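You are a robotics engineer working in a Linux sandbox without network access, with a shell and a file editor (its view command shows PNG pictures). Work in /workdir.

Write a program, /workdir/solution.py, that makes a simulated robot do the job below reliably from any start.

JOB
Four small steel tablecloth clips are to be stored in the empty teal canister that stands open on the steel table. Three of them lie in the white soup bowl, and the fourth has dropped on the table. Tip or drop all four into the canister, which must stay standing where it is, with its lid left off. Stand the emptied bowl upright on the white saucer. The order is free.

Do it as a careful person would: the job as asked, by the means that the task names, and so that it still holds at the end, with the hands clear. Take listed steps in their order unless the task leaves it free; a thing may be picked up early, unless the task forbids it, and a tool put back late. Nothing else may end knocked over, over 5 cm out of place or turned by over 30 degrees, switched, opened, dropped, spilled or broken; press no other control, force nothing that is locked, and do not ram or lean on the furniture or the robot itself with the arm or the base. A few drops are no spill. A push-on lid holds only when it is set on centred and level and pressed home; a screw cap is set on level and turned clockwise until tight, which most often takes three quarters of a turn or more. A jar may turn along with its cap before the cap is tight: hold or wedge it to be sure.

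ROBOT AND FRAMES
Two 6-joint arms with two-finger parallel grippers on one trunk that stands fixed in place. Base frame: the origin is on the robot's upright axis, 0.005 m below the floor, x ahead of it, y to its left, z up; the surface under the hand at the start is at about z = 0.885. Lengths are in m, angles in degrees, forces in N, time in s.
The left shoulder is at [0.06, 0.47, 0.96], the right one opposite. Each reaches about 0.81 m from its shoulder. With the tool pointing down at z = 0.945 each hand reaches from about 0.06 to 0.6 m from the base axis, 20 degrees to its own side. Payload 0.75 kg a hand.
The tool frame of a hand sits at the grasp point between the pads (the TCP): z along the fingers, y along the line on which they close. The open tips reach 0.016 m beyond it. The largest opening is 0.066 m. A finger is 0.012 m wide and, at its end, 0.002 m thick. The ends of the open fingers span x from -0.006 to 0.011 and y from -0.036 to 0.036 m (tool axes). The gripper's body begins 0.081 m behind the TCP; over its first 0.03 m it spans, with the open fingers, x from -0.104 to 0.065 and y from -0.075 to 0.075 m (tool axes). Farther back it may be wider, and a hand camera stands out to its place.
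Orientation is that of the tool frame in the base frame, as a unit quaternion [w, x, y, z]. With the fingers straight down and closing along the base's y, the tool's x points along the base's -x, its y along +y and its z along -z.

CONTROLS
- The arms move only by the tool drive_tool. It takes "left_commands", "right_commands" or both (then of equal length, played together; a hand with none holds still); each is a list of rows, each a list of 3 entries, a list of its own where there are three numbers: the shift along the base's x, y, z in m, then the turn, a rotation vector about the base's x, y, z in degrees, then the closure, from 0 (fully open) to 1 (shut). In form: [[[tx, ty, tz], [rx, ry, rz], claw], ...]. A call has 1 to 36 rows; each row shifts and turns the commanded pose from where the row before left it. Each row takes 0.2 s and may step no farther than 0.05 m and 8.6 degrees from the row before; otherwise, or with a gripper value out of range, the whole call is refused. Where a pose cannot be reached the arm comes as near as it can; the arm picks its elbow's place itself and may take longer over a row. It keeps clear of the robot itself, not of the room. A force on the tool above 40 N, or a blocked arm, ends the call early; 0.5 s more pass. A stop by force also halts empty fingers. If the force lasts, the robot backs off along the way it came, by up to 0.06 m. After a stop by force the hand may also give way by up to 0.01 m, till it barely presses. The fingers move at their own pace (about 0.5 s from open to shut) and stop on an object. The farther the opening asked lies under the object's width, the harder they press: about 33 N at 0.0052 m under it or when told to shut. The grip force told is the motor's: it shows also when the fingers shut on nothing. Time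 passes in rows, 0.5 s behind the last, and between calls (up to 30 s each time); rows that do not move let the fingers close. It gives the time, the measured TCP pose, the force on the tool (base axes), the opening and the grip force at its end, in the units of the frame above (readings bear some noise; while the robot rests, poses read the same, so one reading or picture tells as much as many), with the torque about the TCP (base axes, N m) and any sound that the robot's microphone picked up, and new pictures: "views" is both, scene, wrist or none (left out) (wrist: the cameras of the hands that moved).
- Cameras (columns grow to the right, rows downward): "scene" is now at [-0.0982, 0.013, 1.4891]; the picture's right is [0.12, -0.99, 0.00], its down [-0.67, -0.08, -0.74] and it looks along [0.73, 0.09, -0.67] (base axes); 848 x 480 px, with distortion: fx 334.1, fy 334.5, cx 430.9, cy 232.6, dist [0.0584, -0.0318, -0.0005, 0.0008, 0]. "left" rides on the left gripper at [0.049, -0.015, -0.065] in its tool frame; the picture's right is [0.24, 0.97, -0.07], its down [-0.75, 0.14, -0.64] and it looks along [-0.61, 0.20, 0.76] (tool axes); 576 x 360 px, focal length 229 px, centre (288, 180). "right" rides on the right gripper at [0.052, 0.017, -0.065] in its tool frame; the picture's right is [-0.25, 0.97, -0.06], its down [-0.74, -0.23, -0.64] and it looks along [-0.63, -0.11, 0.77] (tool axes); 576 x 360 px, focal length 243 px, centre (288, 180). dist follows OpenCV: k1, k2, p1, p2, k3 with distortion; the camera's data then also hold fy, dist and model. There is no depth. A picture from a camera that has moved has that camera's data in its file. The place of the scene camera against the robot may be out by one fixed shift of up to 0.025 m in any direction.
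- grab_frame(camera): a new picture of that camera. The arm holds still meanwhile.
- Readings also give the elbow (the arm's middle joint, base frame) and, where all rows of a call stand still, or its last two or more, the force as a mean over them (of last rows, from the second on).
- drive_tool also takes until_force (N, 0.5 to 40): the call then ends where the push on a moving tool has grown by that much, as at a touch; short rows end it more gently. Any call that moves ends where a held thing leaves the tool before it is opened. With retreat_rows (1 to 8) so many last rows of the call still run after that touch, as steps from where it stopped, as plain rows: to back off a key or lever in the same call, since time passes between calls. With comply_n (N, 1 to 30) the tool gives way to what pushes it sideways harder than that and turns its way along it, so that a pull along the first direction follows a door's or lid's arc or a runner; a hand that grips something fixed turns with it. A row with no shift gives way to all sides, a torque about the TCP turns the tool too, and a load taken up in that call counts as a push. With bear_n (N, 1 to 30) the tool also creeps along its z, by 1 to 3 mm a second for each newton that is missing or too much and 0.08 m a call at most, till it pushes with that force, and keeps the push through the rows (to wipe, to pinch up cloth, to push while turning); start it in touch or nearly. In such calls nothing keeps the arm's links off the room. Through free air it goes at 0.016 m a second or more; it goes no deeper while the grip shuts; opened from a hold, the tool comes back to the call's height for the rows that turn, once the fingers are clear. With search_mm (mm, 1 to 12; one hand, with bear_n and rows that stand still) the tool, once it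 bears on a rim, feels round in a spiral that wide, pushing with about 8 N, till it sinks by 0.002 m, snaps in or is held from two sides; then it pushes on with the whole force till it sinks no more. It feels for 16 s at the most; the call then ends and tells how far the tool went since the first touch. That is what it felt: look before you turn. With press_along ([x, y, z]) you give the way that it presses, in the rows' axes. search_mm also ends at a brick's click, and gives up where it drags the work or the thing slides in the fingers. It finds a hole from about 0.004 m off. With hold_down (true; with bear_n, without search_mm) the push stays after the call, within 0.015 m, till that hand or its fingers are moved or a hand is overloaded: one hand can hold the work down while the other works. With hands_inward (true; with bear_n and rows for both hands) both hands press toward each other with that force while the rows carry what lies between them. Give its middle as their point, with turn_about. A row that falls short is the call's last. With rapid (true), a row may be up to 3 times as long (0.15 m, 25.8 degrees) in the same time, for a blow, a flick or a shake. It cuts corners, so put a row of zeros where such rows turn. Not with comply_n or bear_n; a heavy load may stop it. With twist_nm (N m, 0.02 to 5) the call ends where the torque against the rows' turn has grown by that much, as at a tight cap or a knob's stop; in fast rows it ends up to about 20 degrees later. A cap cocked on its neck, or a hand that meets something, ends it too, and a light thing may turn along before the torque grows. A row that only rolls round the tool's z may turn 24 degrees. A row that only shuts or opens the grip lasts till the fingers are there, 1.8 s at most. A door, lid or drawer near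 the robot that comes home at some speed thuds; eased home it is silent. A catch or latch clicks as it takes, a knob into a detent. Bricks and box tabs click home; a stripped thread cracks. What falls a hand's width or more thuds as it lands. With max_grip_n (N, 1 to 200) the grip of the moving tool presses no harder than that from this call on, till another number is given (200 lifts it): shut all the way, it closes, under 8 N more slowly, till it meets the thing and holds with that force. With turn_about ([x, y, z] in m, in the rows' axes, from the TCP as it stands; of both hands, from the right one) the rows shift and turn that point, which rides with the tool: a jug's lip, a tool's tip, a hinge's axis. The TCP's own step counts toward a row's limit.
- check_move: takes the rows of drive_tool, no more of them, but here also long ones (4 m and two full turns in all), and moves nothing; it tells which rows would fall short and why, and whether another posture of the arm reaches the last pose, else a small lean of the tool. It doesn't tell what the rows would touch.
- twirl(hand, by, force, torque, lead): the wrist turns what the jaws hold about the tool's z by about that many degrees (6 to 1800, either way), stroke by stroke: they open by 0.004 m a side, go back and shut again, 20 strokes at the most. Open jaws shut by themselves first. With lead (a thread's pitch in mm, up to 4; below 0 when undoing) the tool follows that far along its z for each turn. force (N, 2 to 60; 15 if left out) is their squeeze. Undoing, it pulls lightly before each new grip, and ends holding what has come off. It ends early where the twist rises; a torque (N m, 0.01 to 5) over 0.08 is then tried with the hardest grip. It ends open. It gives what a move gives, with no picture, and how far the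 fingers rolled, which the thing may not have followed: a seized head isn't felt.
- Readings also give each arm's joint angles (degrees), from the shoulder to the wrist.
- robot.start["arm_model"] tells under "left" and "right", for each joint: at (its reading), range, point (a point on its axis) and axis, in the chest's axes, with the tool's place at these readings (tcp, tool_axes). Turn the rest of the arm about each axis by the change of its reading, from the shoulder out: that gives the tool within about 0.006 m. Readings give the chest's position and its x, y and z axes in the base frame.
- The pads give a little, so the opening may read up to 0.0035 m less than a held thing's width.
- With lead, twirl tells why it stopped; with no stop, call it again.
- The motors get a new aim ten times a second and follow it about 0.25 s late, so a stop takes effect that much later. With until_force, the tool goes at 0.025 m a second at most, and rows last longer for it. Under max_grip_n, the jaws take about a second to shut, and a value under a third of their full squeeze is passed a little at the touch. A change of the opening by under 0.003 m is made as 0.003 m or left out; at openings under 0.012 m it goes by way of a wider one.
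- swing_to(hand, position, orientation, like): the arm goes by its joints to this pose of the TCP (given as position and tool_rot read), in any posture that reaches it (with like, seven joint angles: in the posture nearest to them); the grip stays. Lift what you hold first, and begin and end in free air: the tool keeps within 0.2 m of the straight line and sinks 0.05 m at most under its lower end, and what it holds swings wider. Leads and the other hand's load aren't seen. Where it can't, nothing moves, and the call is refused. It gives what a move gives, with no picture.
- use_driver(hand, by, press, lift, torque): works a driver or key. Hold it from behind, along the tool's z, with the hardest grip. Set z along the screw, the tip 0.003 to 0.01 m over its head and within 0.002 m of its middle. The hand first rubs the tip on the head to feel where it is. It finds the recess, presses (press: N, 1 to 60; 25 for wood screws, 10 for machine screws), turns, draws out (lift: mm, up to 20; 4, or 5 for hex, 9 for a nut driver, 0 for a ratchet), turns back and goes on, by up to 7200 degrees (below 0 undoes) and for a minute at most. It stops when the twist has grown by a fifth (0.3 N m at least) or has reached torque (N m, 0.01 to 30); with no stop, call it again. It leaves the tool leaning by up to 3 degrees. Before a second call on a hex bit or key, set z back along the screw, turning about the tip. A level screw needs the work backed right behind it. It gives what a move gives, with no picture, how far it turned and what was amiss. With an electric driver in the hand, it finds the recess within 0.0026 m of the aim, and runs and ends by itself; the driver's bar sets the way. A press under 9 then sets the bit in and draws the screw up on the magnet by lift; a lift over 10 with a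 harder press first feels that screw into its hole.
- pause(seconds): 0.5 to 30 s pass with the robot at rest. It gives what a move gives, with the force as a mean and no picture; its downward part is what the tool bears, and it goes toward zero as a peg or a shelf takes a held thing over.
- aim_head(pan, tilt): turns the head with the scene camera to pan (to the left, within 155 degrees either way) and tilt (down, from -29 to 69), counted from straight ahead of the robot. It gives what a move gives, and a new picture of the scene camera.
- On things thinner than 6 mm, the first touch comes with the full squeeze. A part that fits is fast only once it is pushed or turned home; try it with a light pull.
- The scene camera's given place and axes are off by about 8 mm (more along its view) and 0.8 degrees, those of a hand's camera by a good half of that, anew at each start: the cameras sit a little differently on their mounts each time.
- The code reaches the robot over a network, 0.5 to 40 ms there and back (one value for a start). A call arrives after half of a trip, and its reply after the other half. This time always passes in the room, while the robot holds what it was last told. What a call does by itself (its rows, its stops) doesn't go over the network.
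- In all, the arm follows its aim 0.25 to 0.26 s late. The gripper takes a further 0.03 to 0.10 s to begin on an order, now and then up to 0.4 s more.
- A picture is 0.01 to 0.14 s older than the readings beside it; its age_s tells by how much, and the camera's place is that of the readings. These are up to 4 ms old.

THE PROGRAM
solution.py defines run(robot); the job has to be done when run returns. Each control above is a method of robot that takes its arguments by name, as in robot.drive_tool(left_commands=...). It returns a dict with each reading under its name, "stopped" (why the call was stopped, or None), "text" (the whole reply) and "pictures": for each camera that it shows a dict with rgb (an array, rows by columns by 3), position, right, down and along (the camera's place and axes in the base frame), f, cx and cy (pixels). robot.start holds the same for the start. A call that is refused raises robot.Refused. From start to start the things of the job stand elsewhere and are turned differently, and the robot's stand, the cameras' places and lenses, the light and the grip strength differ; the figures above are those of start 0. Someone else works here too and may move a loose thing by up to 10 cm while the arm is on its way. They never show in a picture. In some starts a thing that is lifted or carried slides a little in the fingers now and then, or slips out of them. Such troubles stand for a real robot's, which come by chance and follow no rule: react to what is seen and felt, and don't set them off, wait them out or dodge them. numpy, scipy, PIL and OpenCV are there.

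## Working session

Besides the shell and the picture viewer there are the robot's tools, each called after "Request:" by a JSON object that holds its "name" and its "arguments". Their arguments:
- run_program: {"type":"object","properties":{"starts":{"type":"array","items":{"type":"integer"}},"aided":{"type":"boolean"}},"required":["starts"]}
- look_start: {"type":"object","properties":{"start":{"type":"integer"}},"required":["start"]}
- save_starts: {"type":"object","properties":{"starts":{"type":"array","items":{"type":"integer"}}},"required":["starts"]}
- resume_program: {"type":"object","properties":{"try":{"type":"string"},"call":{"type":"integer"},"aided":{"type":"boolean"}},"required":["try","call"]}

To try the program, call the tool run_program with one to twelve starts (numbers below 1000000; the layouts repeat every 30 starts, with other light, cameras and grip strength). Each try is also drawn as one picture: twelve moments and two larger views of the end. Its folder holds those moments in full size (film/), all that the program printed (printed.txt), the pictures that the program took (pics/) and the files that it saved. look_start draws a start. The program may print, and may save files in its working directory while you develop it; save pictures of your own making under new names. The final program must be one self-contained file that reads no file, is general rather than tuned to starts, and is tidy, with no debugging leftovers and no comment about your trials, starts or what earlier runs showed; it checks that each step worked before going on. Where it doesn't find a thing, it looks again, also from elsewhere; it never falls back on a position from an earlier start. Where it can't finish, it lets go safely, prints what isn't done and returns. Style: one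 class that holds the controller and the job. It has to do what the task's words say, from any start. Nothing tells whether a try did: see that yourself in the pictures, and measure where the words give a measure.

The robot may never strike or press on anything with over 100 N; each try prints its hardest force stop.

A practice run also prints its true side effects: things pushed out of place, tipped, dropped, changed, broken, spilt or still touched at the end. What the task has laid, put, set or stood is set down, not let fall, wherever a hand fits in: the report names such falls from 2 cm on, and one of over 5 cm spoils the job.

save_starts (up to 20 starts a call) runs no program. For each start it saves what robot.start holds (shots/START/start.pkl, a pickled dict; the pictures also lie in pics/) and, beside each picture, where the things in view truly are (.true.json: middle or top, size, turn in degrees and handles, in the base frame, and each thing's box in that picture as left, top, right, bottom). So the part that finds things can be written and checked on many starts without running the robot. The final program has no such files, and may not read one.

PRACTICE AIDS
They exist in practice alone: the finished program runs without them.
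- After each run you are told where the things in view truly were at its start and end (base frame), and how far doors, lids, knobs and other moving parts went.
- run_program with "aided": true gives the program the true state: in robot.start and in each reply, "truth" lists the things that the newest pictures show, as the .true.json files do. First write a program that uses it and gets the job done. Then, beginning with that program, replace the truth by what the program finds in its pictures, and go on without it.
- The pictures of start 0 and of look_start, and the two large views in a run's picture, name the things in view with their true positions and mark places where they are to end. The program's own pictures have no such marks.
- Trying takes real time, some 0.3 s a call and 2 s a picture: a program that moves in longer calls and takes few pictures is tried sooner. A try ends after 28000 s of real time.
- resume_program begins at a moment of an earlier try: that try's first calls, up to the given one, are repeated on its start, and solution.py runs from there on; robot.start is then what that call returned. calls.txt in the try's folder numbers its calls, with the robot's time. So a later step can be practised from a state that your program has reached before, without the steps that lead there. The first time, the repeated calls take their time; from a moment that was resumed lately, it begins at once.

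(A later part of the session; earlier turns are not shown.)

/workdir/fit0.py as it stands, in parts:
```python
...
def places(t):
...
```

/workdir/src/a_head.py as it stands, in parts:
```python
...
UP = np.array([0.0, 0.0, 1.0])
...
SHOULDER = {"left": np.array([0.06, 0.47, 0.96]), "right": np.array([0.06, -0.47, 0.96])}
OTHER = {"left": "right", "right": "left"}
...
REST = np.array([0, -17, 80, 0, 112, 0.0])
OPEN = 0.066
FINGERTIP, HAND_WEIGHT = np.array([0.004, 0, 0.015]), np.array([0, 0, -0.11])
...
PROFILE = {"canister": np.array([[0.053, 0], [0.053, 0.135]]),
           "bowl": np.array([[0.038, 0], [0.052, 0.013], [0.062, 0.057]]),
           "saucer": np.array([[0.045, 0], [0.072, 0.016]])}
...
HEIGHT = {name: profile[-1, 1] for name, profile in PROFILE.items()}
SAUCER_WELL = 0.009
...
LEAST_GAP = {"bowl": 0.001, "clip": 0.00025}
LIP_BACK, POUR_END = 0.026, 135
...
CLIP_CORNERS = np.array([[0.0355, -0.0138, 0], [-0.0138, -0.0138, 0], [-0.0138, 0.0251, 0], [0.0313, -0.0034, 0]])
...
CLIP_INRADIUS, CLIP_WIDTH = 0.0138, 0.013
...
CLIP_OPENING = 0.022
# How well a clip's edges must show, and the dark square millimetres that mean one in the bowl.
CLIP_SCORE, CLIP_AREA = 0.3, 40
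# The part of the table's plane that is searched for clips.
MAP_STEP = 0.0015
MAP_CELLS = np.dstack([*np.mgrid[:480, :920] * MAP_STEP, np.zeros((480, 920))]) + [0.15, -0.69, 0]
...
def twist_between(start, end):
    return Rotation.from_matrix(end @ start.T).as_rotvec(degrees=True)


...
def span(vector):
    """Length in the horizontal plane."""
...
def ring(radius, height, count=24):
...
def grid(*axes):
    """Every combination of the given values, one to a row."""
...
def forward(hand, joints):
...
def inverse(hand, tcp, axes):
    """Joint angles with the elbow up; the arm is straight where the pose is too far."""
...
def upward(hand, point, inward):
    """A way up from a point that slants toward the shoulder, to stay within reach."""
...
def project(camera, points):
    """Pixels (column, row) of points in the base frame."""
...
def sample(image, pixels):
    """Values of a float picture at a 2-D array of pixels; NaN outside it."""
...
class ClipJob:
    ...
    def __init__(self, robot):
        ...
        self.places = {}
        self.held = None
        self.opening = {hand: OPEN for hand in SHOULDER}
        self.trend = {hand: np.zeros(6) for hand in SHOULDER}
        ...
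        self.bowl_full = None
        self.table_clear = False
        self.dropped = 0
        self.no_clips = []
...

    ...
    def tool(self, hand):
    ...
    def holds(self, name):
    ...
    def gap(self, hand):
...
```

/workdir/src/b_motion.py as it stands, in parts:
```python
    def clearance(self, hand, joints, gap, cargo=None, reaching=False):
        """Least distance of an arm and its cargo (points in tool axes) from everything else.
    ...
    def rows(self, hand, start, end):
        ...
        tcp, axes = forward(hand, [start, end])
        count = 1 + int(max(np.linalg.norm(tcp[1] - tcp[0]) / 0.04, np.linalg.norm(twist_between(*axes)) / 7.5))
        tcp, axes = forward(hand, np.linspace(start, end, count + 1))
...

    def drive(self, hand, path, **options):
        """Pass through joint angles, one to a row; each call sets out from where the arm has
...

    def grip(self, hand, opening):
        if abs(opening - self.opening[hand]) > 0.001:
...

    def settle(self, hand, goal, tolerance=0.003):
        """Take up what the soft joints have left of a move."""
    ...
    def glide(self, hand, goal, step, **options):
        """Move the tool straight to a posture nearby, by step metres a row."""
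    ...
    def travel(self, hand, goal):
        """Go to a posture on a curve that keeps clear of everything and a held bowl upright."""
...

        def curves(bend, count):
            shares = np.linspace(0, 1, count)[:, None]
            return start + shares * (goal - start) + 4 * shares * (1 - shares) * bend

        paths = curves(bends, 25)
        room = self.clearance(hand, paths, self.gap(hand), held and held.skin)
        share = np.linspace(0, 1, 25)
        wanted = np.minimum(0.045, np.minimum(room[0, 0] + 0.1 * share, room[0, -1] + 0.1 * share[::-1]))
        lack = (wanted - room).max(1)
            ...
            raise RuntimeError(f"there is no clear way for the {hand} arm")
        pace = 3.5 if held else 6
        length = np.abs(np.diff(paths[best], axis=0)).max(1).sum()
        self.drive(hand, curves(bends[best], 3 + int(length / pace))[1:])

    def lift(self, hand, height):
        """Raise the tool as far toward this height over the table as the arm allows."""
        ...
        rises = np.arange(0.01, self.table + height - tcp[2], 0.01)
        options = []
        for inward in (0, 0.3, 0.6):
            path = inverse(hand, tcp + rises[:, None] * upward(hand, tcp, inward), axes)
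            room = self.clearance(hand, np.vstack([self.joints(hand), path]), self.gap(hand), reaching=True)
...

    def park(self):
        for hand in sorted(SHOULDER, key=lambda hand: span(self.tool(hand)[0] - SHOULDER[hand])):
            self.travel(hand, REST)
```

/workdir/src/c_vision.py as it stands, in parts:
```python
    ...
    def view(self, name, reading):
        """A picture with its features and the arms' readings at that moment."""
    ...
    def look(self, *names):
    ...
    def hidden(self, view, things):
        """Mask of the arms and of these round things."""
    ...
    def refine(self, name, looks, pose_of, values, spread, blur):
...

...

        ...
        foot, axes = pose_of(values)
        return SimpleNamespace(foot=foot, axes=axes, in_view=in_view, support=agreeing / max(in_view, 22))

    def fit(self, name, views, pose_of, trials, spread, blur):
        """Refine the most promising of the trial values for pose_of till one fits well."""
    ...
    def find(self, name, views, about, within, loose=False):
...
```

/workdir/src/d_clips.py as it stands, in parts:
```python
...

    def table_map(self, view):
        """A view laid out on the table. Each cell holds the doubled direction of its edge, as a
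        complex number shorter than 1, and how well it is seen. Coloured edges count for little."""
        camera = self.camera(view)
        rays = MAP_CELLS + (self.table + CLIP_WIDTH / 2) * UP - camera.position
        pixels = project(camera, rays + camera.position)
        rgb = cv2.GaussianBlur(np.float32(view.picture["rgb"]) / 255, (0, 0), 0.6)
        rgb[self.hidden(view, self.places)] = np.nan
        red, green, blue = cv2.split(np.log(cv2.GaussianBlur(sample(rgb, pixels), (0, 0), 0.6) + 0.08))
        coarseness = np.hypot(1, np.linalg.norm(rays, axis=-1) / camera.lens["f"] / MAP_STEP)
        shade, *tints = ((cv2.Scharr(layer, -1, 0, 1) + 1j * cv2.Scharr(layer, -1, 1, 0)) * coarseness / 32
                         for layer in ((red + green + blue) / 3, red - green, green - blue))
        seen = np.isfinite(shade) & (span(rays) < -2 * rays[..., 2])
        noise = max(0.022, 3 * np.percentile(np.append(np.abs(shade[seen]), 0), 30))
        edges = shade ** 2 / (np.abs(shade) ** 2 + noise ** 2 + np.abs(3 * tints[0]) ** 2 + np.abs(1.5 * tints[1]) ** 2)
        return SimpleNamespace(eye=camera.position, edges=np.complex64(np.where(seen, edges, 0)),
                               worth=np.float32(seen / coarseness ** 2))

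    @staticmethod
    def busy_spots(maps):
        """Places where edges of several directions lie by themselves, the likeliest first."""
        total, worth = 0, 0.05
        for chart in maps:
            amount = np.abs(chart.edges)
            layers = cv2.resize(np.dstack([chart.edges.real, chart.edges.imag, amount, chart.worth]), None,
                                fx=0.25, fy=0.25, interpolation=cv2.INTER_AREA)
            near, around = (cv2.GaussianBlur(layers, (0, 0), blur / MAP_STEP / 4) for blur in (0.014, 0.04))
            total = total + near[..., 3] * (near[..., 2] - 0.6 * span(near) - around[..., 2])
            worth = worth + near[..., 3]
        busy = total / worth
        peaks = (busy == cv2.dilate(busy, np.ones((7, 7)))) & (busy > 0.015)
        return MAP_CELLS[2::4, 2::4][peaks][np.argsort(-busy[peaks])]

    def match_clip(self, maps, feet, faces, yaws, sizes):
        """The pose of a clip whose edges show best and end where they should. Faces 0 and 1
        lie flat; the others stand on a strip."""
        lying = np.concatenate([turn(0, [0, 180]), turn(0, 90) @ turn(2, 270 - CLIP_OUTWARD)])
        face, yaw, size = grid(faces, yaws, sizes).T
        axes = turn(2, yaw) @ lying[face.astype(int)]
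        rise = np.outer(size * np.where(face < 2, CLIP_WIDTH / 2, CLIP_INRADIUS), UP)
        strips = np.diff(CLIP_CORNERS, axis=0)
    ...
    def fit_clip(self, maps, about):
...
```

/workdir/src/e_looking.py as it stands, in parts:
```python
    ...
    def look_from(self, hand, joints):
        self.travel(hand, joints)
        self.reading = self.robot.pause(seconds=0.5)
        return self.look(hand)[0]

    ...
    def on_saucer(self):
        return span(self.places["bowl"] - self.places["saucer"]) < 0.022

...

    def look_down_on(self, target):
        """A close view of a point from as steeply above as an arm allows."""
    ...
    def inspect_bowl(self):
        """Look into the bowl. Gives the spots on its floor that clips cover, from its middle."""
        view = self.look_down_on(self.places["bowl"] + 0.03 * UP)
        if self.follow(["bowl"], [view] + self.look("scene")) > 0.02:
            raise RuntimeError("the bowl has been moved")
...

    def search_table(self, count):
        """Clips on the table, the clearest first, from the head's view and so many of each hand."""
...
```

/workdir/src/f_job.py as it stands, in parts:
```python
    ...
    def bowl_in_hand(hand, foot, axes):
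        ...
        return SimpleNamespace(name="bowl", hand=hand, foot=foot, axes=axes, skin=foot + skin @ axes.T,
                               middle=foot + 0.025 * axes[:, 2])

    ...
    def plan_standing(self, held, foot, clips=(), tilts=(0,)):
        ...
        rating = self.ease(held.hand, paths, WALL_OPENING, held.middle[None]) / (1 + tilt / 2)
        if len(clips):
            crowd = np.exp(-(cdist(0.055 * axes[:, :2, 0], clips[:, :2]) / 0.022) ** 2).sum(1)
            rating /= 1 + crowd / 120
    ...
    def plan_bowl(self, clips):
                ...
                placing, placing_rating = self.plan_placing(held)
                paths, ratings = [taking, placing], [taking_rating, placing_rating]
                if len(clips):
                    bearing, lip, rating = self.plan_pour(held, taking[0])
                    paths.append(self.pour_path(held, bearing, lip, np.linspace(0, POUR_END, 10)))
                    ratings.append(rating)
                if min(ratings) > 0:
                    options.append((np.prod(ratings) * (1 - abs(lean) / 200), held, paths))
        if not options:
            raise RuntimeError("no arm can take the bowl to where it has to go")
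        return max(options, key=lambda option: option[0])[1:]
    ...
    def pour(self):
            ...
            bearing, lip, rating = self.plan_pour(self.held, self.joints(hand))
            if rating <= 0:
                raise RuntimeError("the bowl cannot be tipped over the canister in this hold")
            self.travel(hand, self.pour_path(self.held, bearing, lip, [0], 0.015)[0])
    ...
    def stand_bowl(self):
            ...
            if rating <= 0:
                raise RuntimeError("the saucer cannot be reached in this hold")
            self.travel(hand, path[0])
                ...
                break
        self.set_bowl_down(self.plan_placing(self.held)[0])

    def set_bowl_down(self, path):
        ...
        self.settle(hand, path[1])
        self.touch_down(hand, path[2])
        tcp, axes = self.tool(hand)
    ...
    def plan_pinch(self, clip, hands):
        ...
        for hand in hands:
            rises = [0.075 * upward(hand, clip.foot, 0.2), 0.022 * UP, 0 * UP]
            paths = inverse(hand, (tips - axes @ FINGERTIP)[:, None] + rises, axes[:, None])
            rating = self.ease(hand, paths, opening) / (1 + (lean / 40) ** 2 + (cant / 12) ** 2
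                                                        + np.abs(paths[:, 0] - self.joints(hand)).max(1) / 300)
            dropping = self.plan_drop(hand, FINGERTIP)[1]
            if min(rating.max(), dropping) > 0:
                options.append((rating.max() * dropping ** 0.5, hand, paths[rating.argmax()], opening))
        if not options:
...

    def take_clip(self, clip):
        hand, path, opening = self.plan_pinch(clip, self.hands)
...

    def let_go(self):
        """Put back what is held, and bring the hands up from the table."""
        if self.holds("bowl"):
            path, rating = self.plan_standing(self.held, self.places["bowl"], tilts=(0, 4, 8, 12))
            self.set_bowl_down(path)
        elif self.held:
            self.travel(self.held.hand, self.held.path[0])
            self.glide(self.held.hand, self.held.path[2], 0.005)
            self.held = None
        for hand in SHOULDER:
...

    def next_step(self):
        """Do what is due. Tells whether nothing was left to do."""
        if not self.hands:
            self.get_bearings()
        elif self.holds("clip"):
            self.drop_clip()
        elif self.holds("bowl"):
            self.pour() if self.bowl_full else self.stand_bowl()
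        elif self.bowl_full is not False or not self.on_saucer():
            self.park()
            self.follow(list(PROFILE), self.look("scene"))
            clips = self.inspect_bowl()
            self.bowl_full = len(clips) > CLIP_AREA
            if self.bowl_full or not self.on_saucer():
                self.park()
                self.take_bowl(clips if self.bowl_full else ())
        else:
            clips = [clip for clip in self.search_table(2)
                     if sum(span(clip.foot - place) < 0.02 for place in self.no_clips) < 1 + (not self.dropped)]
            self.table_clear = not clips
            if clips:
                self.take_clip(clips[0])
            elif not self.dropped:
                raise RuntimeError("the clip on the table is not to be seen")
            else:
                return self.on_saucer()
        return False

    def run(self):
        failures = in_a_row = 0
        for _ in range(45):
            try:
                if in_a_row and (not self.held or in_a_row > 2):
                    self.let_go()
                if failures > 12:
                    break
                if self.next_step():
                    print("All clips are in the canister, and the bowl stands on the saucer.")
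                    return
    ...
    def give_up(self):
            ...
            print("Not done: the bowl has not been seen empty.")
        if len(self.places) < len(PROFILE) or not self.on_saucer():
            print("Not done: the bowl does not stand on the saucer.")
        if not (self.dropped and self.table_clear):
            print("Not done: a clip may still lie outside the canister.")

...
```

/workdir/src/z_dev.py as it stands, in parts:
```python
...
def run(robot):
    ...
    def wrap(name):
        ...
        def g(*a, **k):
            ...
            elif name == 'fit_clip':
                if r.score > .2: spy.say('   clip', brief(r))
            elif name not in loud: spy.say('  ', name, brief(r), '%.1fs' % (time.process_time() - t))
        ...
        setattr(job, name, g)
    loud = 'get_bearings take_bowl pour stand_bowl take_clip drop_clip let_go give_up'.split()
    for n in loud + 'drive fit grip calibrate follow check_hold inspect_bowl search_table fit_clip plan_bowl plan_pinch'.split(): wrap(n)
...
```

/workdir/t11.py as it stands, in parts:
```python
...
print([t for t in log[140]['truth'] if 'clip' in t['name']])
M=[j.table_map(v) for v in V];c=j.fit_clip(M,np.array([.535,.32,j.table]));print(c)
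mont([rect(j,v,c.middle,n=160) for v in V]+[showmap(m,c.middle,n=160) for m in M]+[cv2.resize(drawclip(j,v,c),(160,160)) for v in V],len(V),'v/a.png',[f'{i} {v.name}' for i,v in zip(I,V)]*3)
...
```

View /workdir/v/a.png

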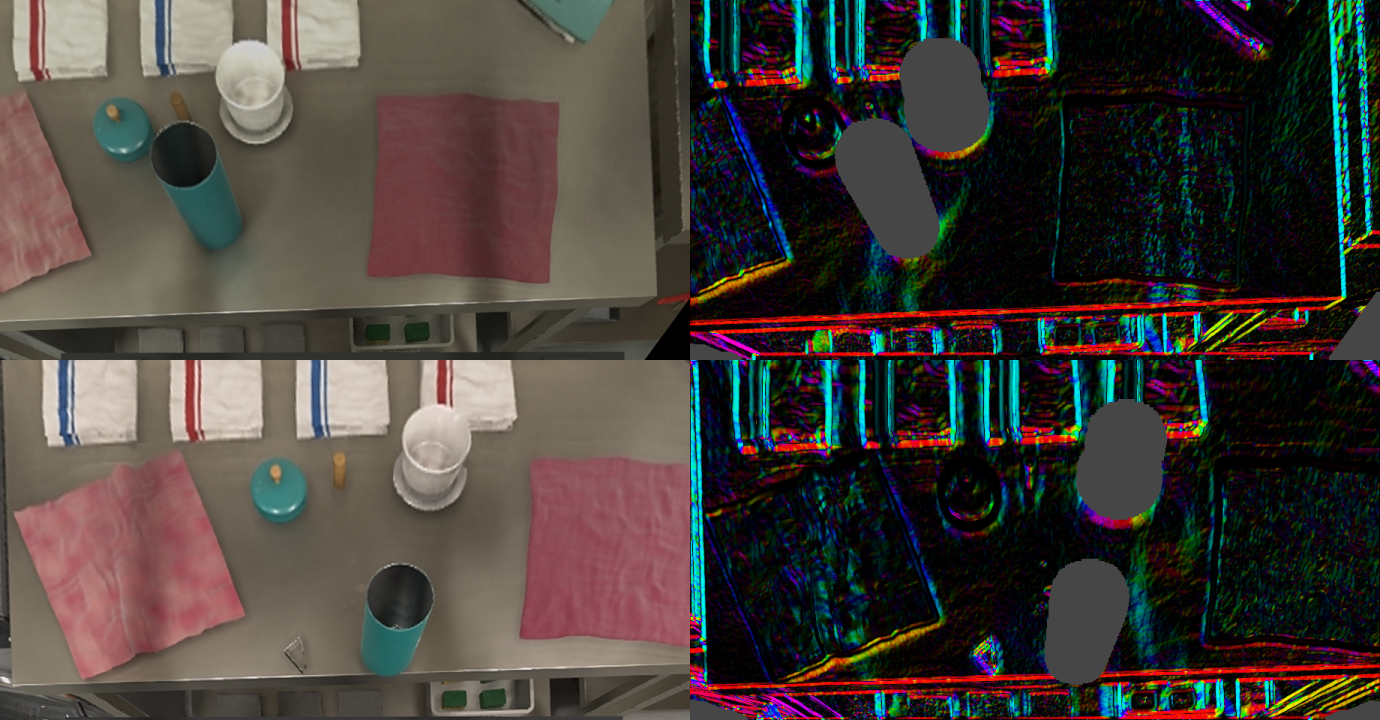

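```bash
cd /workdir && cat > ed.py <<'E'
import re
def sub(f,a,b,n=1):
    s=open('/workdir/src/'+f).read();assert s.count(a)>=1,(f,a);assert n==0 or s.count(a)==n,(s.count(a),a)
    open('/workdir/src/'+f,'w').write(s.replace(a,b))
def method(f,name,new):
    s=open('/workdir/src/'+f).read()
    m=re.search(r'(    @staticmethod\n)?    def '+name+r'\(.*?\n(?=\n    (def |@|# -)|\n\ndef |\n?\Z)',s,re.S);assert m,name
    open('/workdir/src/'+f,'w').write(s[:m.start()]+new+s[m.end()+(not new):])
E
python3 - <<'E'
from ed import *
sub('b_motion.py','np.linalg.norm(tcp[1] - tcp[0]) / 0.04, np.linalg.norm(twist_between(*axes)) / 7.5','np.linalg.norm(tcp[1] - tcp[0]) / 0.045, np.linalg.norm(twist_between(*axes)) / 8')
sub('b_motion.py','''        pace = 3.5 if held else 6
        length = np.abs(np.diff(paths[best], axis=0)).max(1).sum()
        self.drive(hand, curves(bends[best], 3 + int(length / pace))[1:])
''','''        tcp, axes = forward(hand, paths[best])
        rows = np.max([np.linalg.norm(np.diff(tcp, axis=0), axis=1) / 0.038,
                       np.linalg.norm(twist_between(axes[:-1], axes[1:]), axis=1) / 7.4,
                       np.abs(np.diff(paths[best], axis=0)).max(1) / 9], 0)
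        rows = np.r_[0, np.cumsum(rows * (1.6 if held else 1))]
        shares = np.interp(np.linspace(0, rows[-1], 3 + int(rows[-1])), rows, share)
        self.drive(hand, curves(bends[best], np.r_[shares[1:], 1, 1]))
''')
sub('b_motion.py','''        def curves(bend, count):
            shares = np.linspace(0, 1, count)[:, None]
            return start + shares * (goal - start) + 4 * shares * (1 - shares) * bend

        paths = curves(bends, 25)
        room = self.clearance(hand, paths, self.gap(hand), held and held.skin)
        share = np.linspace(0, 1, 25)
''','''        def curves(bend, shares):
            return start + np.outer(shares, goal - start) + (4 * shares * (1 - shares))[:, None] * bend

        share = np.linspace(0, 1, 25)
        paths = curves(bends, share)
        room = self.clearance(hand, paths, self.gap(hand), held and held.skin)
''')
sub('a_head.py','end @ start.T)','end @ np.swapaxes(start, -1, -2))')
sub('b_motion.py','''            self.travel(hand, REST)
''','''            self.travel(hand, REST)
            self.grip(hand, OPEN)
''')
sub('b_motion.py','''            self.held = None
            raise RuntimeError(f"the {held.name} slipped''','''            self.forget_hold()
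            raise RuntimeError(f"the {held.name} slipped''')
sub('b_motion.py','''    def grip(self''','''    def forget_hold(self):
        """Note that the held thing is now on whatever lies below the hand."""
        if self.holds("bowl"):
            tcp, axes = self.tool(self.held.hand)
            self.note_place("bowl", tcp + axes @ self.held.foot)
            self.bowl_full = None
        self.held = None

    def grip(self''')
sub('c_vision.py','''        return SimpleNamespace(foot=foot, axes=axes, in_view=in_view, support=agreeing / max(in_view, 22))''','''        return SimpleNamespace(foot=foot, axes=axes, in_view=in_view, agreeing=agreeing,
                               support=agreeing / max(in_view, 22))''')
sub('e_looking.py','''        self.reading = self.robot.pause(seconds=0.5)
        return self.look(hand)[0]''','''        return self.look(hand)[0]''')
method('e_looking.py','follow','''    def note_place(self, name, foot):
        self.places[name] = np.append(foot[:2], self.table)
        if name == "bowl" and self.on_saucer():
            self.places[name][2] += SAUCER_WELL

    def follow(self, names, views, within=0.132):
        """Bring the places of these things up to date. Gives the farthest that one has moved."""
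        moved = 0
        for name in names:
            place = self.places[name]
            found = there = self.find(name, views, place, 0.012)
            if there.agreeing < max(6, 0.75 * there.in_view):
                found = max(there, self.find(name, views, place, within), key=lambda fit: fit.support)
            if found.support > (0.6 if span(found.foot - place) < 0.02 else 0.75):
                moved = max(moved, span(found.foot - place))
                self.note_place(name, found.foot)
            elif there.in_view > 30:
                raise RuntimeError(f"the {name} is no longer where it stood")
        return moved

    def take_stock(self):
        """With the arms out of the way, see where everything stands now."""
        self.park()
        views = self.look("scene")
        self.follow(list(PROFILE), views, within=0.3)
        self.overview = self.table_map(views[0])
''')
sub('e_looking.py','''        return span(self.places["bowl"] - self.places["saucer"]) < 0.022''','''        return len(self.places) == len(PROFILE) and span(self.places["bowl"] - self.places["saucer"]) < 0.018''')
method('e_looking.py','look_down_on','''    def close_ups(self, target, radius, slant, count):
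        """Views of a patch, each from another side and with about this slant from the vertical."""
        options = []
        for hand in self.hands:
            joints, eyes = self.viewpoints(hand, target, 0.15, 0.3, room=0.035)
            if len(joints):
                rays = eyes - target
                sight = self.in_sight(hand, joints, target + np.vstack([ring(radius, 0, 12), ring(radius / 2, 0, 8)]))
                cost = (np.abs(np.degrees(np.arctan2(span(rays), rays[:, 2])) - slant) / 40 - 4 * sight.mean(1)
                        + 4 * np.linalg.norm(rays, axis=1))
                options.append((hand, joints, rays / np.linalg.norm(rays, axis=1)[:, None], cost))
        if not options:
            raise RuntimeError("no hand can look at that place")
        hand, joints, rays, cost = min(options, key=lambda option: option[3].min() - len(option[3]) / 3000)
        views = []
        for _ in range(count):
            best = np.argmin(cost + np.abs(joints - self.joints(hand)).max(1) / 300)
            views.append(self.look_from(hand, joints[best]))
            cost = cost + 2 * np.maximum(0, 0.6 - np.linalg.norm(rays - rays[best], axis=1))
        return views
''')
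sub('e_looking.py','''        view = self.look_down_on(self.places["bowl"] + 0.03 * UP)
''','''        view, = self.close_ups(self.places["bowl"] + 0.04 * UP, 0.075, 0, 1)
''')
method('e_looking.py','search_table','''    def search_table(self):
        """What looks like clips on the table, the clearest first, from views of all three cameras."""
        canister, eye = self.places["canister"], self.overview.eye
        points = grid(np.arange(0.2, 0.75, 0.04), canister[1] + np.arange(-0.44, 0.45, 0.04), [self.table])
        behind = span(points + (eye - points) * 0.1 / (eye[2] - self.table) - canister) < 0.1
        need = (1 + 3 * behind) / (1 + (span(points - canister) / 0.3) ** 4)
        maps = [self.overview]
        for hand in self.hands:
            joints, eyes = self.viewpoints(hand, canister + [0.05, 0, 0], 0.3, 0.55, room=0.07)
            if not len(joints):
                continue
            rays = eyes[:, None] - points
            sight = self.in_sight(hand, joints, points) * (span(rays) < 1.5 * rays[..., 2])
            sight = sight / (1 + (np.linalg.norm(rays, axis=-1) / 0.45) ** 2)
            for _ in range(2):
                best = np.argmax(sight @ need * (1 - np.abs(joints - self.joints(hand)).max(1) / 600))
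                maps.append(self.table_map(self.look_from(hand, joints[best])))
                need = need * (1 - sight[best]) ** 2
                sight[np.linalg.norm(eyes - eyes[best], axis=1) < 0.1] *= 0.3
            self.travel(hand, REST)
        spots = self.busy_spots(maps)
        spots = spots[(span(spots - canister) < 0.55) & (self.from_front_edge(spots) > 0)]
        clips = sorted((self.fit_clip(maps, spot) for spot in spots[:12]), key=lambda clip: -clip.score)
        return [clip for clip in clips if clip.score > CLIP_HINT]
''')
method('d_clips.py','table_map','''    def table_map(self, view):
        """A view laid out on the table. Each cell holds the doubled direction of its edge, as a
        complex number shorter than 1, how well it is seen, and its tint. Soft shadows and
        edges between colours count for little."""
        camera = self.camera(view)
        rays = MAP_CELLS + (self.table + CLIP_WIDTH / 2) * UP - camera.position
        rgb = cv2.GaussianBlur(np.float32(view.picture["rgb"]) / 255, (0, 0), 0.6)
        rgb[self.hidden(view, self.places)] = np.nan
        rgb = cv2.GaussianBlur(sample(rgb, project(camera, rays + camera.position)), (3, 3), 0.6)
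        red, green, blue = cv2.split(np.log(rgb + 0.08))
        coarseness = np.hypot(1, np.linalg.norm(rays, axis=-1) / camera.lens["f"] / MAP_STEP)
        slopes = np.array([(cv2.Scharr(layer, -1, 0, 1) + 1j * cv2.Scharr(layer, -1, 1, 0)) * coarseness / 32
                           for layer in ((red + green + blue) / 3, 3 * (red - green), 1.5 * (green - blue))])
        seen = np.isfinite(slopes[0]) & (span(rays) < -2 * rays[..., 2])
        slopes = np.where(seen, slopes, 0)
        shade, tint = np.abs(slopes[0]), np.linalg.norm(slopes[1:], axis=0)
        sharp = np.maximum(0, shade - 0.7 * cv2.GaussianBlur(shade, (0, 0), 0.005 / MAP_STEP))
        noise = max(0.012, 2 * np.percentile(np.append(shade[seen], 0), 30))
        edges = np.exp(2j * np.angle(slopes[0])) * sharp ** 2 / (sharp ** 2 + noise ** 2 + 0.4 * tint ** 2)
        return SimpleNamespace(eye=camera.position, edges=np.complex64(edges), tint=red - green,
                               worth=np.float32(seen / coarseness ** 2))

    def from_front_edge(self, points):
        """How far points lie behind the last long straight edge before the canister."""
        ys = np.linspace(-0.4, 0.4, 200)
        lines = grid(np.arange(0.15, self.places["canister"][0], MAP_STEP), np.arange(-0.2, 0.2, 0.004))
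        cells = np.stack(np.broadcast_arrays(ys, lines[:, :1] + lines[:, 1:] * ys), -1) - MAP_CELLS[0, 0, 1::-1]
        strength = np.nan_to_num(sample(self.overview.edges.real.copy(), cells / MAP_STEP)).mean(1)
        offset, slope = lines[np.argmax((strength > 0.45) * (lines[:, 0] + 0.02 * strength))] * (strength.max() > 0.45)
        return points[..., 0] - offset - slope * points[..., 1]

    def free_places(self, radius):
        """Places with bare table all round, those that both arms reach best first."""
        chart, cells = self.overview, MAP_CELLS[::8, ::8] + self.table * UP
        inside = self.from_front_edge(MAP_CELLS)
        bare = (chart.worth > 0) & (inside > 0)
        steel = np.median(chart.tint[bare & (span(MAP_CELLS - self.places["canister"]) < 0.18)])
        bare &= (np.abs(chart.tint - steel) < 0.15) & (cv2.GaussianBlur(np.abs(chart.edges), (0, 0), 5) < 0.15)
        free = cv2.distanceTransform(np.uint8(bare), cv2.DIST_L2, 5)[::8, ::8] * MAP_STEP > radius
        for name in ("canister", "saucer"):
            free &= span(cells - self.places[name]) > radius + 0.1
        return sorted(cells[free], key=lambda place: max(span(place - point) for point in SHOULDER.values()))
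''')
# job
sub('f_job.py','''                paths, ratings = [taking, placing], [taking_rating, placing_rating]
                if len(clips):
                    bearing, lip, rating = self.plan_pour(held, taking[0])
                    paths.append(self.pour_path(held, bearing, lip, np.linspace(0, POUR_END, 10)))
                    ratings.append(rating)
                if min(ratings) > 0:
                    options.append((np.prod(ratings) * (1 - abs(lean) / 200), held, paths))
        if not options:
            raise RuntimeError("no arm can take the bowl to where it has to go")''','''                plans = [(taking, taking_rating), (placing, placing_rating)]
                if len(clips):
                    bearing, lip, rating = self.plan_pour(held, taking[0])
                    plans.append((self.pour_path(held, bearing, lip, np.linspace(0, POUR_END, 10)), rating))
                worth = np.prod([max(rating, 0.01) for _, rating in plans]) * (1 - abs(lean) / 200)
                options.append((worth, held, [path for path, rating in plans if rating > 0]))
        if not options:
            raise RuntimeError("no arm can take the bowl")''')
sub('f_job.py','''                raise RuntimeError("the bowl cannot be tipped over the canister in this hold")''','''                return self.hand_over()''')
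sub('f_job.py','''                raise RuntimeError("the saucer cannot be reached in this hold")''','''                return self.hand_over()''')
sub('f_job.py','''            if rating <= 0:
                raise RuntimeError("the canister is out of this hand's reach")''','''            if rating <= 0:
                return self.hand_over()''')
sub('f_job.py','self.set_bowl_down(self.plan_placing(self.held)[0])','self.set_down(self.plan_placing(self.held)[0])')
sub('f_job.py','''        if len(clips):
            crowd''','''        rating /= 1 + np.abs(paths[:, 0] - self.joints(held.hand)).max(1) / 600
        if len(clips):
            crowd''')
sub('f_job.py','''middle=foot + 0.025 * axes[:, 2])''','''middle=foot + 0.025 * axes[:, 2])''')
method('f_job.py','set_bowl_down','''    def set_down(self, path):
        """Lower the held thing along a path till something bears it, let go and draw back."""
        hand = self.held.hand
        self.travel(hand, path[0])
        self.glide(hand, path[1], 0.008)
        self.settle(hand, path[1], 0.006)
        self.glide(hand, path[2], 0.003)
        goal, axes = forward(hand, path[2])
        for _ in range(5):
            before = self.tool(hand)[0][2]
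            self.glide(hand, inverse(hand, np.append(goal[:2], before - 0.007), axes), 0.003)
            if before - self.tool(hand)[0][2] < 0.003:
                break
        tcp, axes = self.tool(hand)
        if abs(tcp[2] - goal[2]) > 0.02:
            raise RuntimeError(f"the {self.held.name} does not come to rest at the right height")
        self.forget_hold()
        self.loads[hand] = None
        for _ in range(2):
            self.grip(hand, self.gap(hand) + 0.011)
        self.glide(hand, inverse(hand, tcp - 0.075 * axes[:, 2], axes), 0.007)
''')
method('f_job.py','touch_down','''    def hand_over(self):
        """Set the held thing down where either hand can take it afresh."""
        for place in self.free_places(0.075 if self.holds("bowl") else 0.05)[:90:3]:
            path, rating = self.plan_standing(self.held, place)
            if rating > 0.5:
                return self.set_down(path)
        raise RuntimeError(f"there is no free place for the {self.held.name}")
''')
sub('f_job.py','''            rises = [0.075 * upward(hand, clip.foot, 0.2), 0.022 * UP, 0 * UP]
            paths = inverse(hand, (tips - axes @ FINGERTIP)[:, None] + rises, axes[:, None])
''','''            paths = inverse(hand, tcps, axes[:, None])
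''')
sub('f_job.py','''        options = []
        for hand in hands:
''','''        tcps = (tips - axes @ FINGERTIP)[:, None] + np.outer([0.075, 0.022, 0], UP)
        tcps[:, 0] -= 0.022 * axes[..., 0]
        options = []
        for hand in hands:
''')
sub('f_job.py','''            dropping = self.plan_drop(hand, FINGERTIP)[1]
            if min(rating.max(), dropping) > 0:
''','''            dropping = max(self.plan_drop(hand, FINGERTIP)[1], 0.005)
            if rating.max() > 0:
''')
method('f_job.py','take_clip','''    def confirm_clip(self, hint):
        """The clip at a place as seen from close by, or None if there is none."""
        maps = [self.table_map(view) for view in self.close_ups(hint.middle, 0.05, 28, 2)]
        clip = self.fit_clip(maps, hint.foot)
        if clip.score > CLIP_SCORE:
            return clip
        self.no_clips.append(hint.foot)
        self.park()
        return None

    def take_clip(self, clip):
        hand, path, opening = self.plan_pinch(clip, self.hands)
        self.travel(OTHER[hand], REST)
        self.grip(hand, opening)
        views = [self.look_from(hand, path[0])] + self.look("scene")
        steps = np.arange(-0.002, 0.0021, 0.001)
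        still = self.match_clip([self.table_map(view) for view in views], clip.foot + grid(steps, steps, [0]),
                                [clip.face], [clip.yaw], [clip.size])
        if still.score < CLIP_HINT or self.follow(["canister"], views) > 0.01:
            raise RuntimeError("something has been moved")
        self.glide(hand, path[1], 0.008)
        self.settle(hand, path[1], 0.002)
        self.glide(hand, path[2], 0.004)
        self.settle(hand, path[2], 0.002)
        self.grip(hand, 0)
        if self.gap(hand) < LEAST_GAP["clip"]:
            raise RuntimeError("the fingers missed the clip")
        tcp, axes = self.tool(hand)
        skin = (clip.middle + clip.size * CLIP_CORNERS @ clip.axes.T - tcp) @ axes
        self.held = SimpleNamespace(name="clip", hand=hand, foot=(clip.foot - tcp) @ axes, axes=axes.T,
                                    skin=skin, middle=skin.mean(0))
        self.glide(hand, path[1], 0.005)
        self.lift(hand, HEIGHT["canister"] + 0.07)
''')
method('f_job.py','let_go','''    def let_go(self):
        """Set down what is held, and bring the hands up from the table."""
        if self.held:
            self.hand_over()
        for hand in SHOULDER:
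            if self.opening[hand] == 0:
                self.grip(hand, min(OPEN, self.gap(hand) + 0.02))
            self.lift(hand, 0.13)
''')
method('f_job.py','next_step','''    def next_step(self):
        """Do what is due. Tells whether nothing was left to do."""
        if not self.hands:
            self.get_bearings()
        elif self.holds("clip"):
            self.drop_clip()
        elif self.holds("bowl") and self.bowl_full:
            self.pour()
        elif self.holds("bowl"):
            self.stand_bowl()
        else:
            self.take_stock()
            return not (self.see_to_bowl() or self.see_to_table())
        return False

    def see_to_bowl(self):
        """Take the bowl unless it stands empty on the saucer. Tells whether it was taken."""
        if self.bowl_full is False and self.on_saucer():
            return False
        clips = self.inspect_bowl()
        self.bowl_full = len(clips) > CLIP_AREA
        self.park()
        if self.bowl_full or not self.on_saucer():
            self.take_bowl(clips if self.bowl_full else ())
        return self.holds("bowl")

    def see_to_table(self):
        """Take a clip from the table. Tells whether there was one."""
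        for hint in self.search_table():
            doubts = sum(span(hint.foot - place) < 0.025 for place in self.no_clips)
            clip = doubts < (1 if self.dropped else 2) and self.confirm_clip(hint)
            if clip:
                self.take_clip(clip)
                return True
        if not self.dropped:
            raise RuntimeError("the clip on the table is not to be seen")
        return False
''')
sub('f_job.py','''        if len(self.places) < len(PROFILE) or not self.on_saucer():''','''        if not self.on_saucer():''')
sub('f_job.py','''        if not (self.dropped and self.table_clear):
            print("Not done: a clip may''','''        print("Not done: a clip may''')
sub('a_head.py','        self.table_clear = False\n','        self.overview = None\n')
sub('a_head.py','''# How well a clip's edges must show, and the dark square millimetres that mean one in the bowl.
CLIP_SCORE, CLIP_AREA = 0.3, 40''','''# How well a clip's edges must show from afar and from close by; dark mm2 that mean one in the bowl.
CLIP_HINT, CLIP_SCORE, CLIP_AREA = 0.17, 0.3, 40''')
sub('z_dev.py','r.score > .2','r.score > .15')
sub('z_dev.py','let_go give_up','let_go give_up hand_over confirm_clip')
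E
python3 t9.py 2>&1 | cut -c1-200; python3 t11.py | tail -2
```

```text
3 {'name': 'tablecloth clip', 'centre': [0.345, 0.109, 0.89], 'size': [0.053, 0.043, 0.014], 'yaw': -49.0, 'tilt': 0, 'foot_top_z': [0.883, 0.896]}
1 30 rank 0 0.015 0.1 0.5
    [([0.334, 0.115], 0, 312, 0.32), ([0.354, 0.686], 1, 345, 0.26), ([0.833, -0.581], 0, 252, 0.26), ([0.227, -0.172], 4, 12, 0.23)]
7 26 rank 2 0.014 0.6 2.7
    [([0.336, 0.109], 0, 312, 0.44), ([0.354, 0.686], 1, 345, 0.26), ([0.833, -0.581], 0, 252, 0.26), ([0.195, 0.3], 4, 0, 0.23)]
1 5 rank 0 0.01 0.1 0.2
    [([0.339, 0.108], 0, 315, 0.41), ([0.247, 0.095], 2, 261, 0.26), ([0.393, 0.196], 2, 24, 0.24), ([0.456, -0.003], 1, 144, 0.07)]
8 {'name': 'tablecloth clip', 'centre': [0.426, 0.105, 0.891], 'size': [0.051, 0.041, 0.013], 'yaw': 110.0, 'tilt': 0, 'foot_top_z': [0.884, 0.898]}
1 26 rank 0 0.028 0.1 0.5
    [([0.436, 0.093], 0, 114, 0.45), ([0.186, 0.515], 0, 93, 0.28), ([0.227, 0.313], 1, 159, 0.26), ([0.729, 0.064], 0, 282, 0.22)]
7 24 rank 0 0.023 0.6 2.8
    [([0.434, 0.092], 0, 111, 0.43), ([0.227, 0.313], 1, 159, 0.24), ([0.184, -0.43], 0, 90, 0.21), ([0.186, 0.514], 0, 93, 0.21)]
1 2 rank 0 0.023 0.1 0.1
    [([0.435, 0.094], 0, 114, 0.49), ([0.395, 0.131], 1, 240, 0.26)]
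11 {'name': 'tablecloth clip', 'centre': [0.451, 0.083, 0.882], 'size': [0.047, 0.038, 0.012], 'yaw': -91.0, 'tilt': 0, 'foot_top_z': [0.876, 0.888]}
1 23 rank 0 0.022 0.1 0.5
    [([0.444, 0.098], 0, 273, 0.45), ([0.233, -0.372], 1, 177, 0.23), ([0.242, -0.49], 4, 9, 0.23), ([0.197, -0.375], 0, 9, 0.21)]
7 21 rank 0 0.016 0.5 2.8
    [([0.444, 0.098], 0, 270, 0.46), ([0.712, 0.176], 1, 87, 0.18), ([0.242, -0.49], 4, 9, 0.18), ([0.189, 0.265], 1, 165, 0.17)]
1 1 rank 0 0.022 0.1 0.0
    [([0.445, 0.099], 0, 273, 0.46)]
       [ 0.        ,  0.        ,  1.        ]]), face=np.float64(0.0), yaw=np.float64(33.0), size=np.float64(1.0), score=np.float64(0.36670038091156565))
[array([0.531, 0.309, 0.   ]), array([0.717, 0.477, 0.   ]), array([ 0.237, -0.531,  0.   ])]
```

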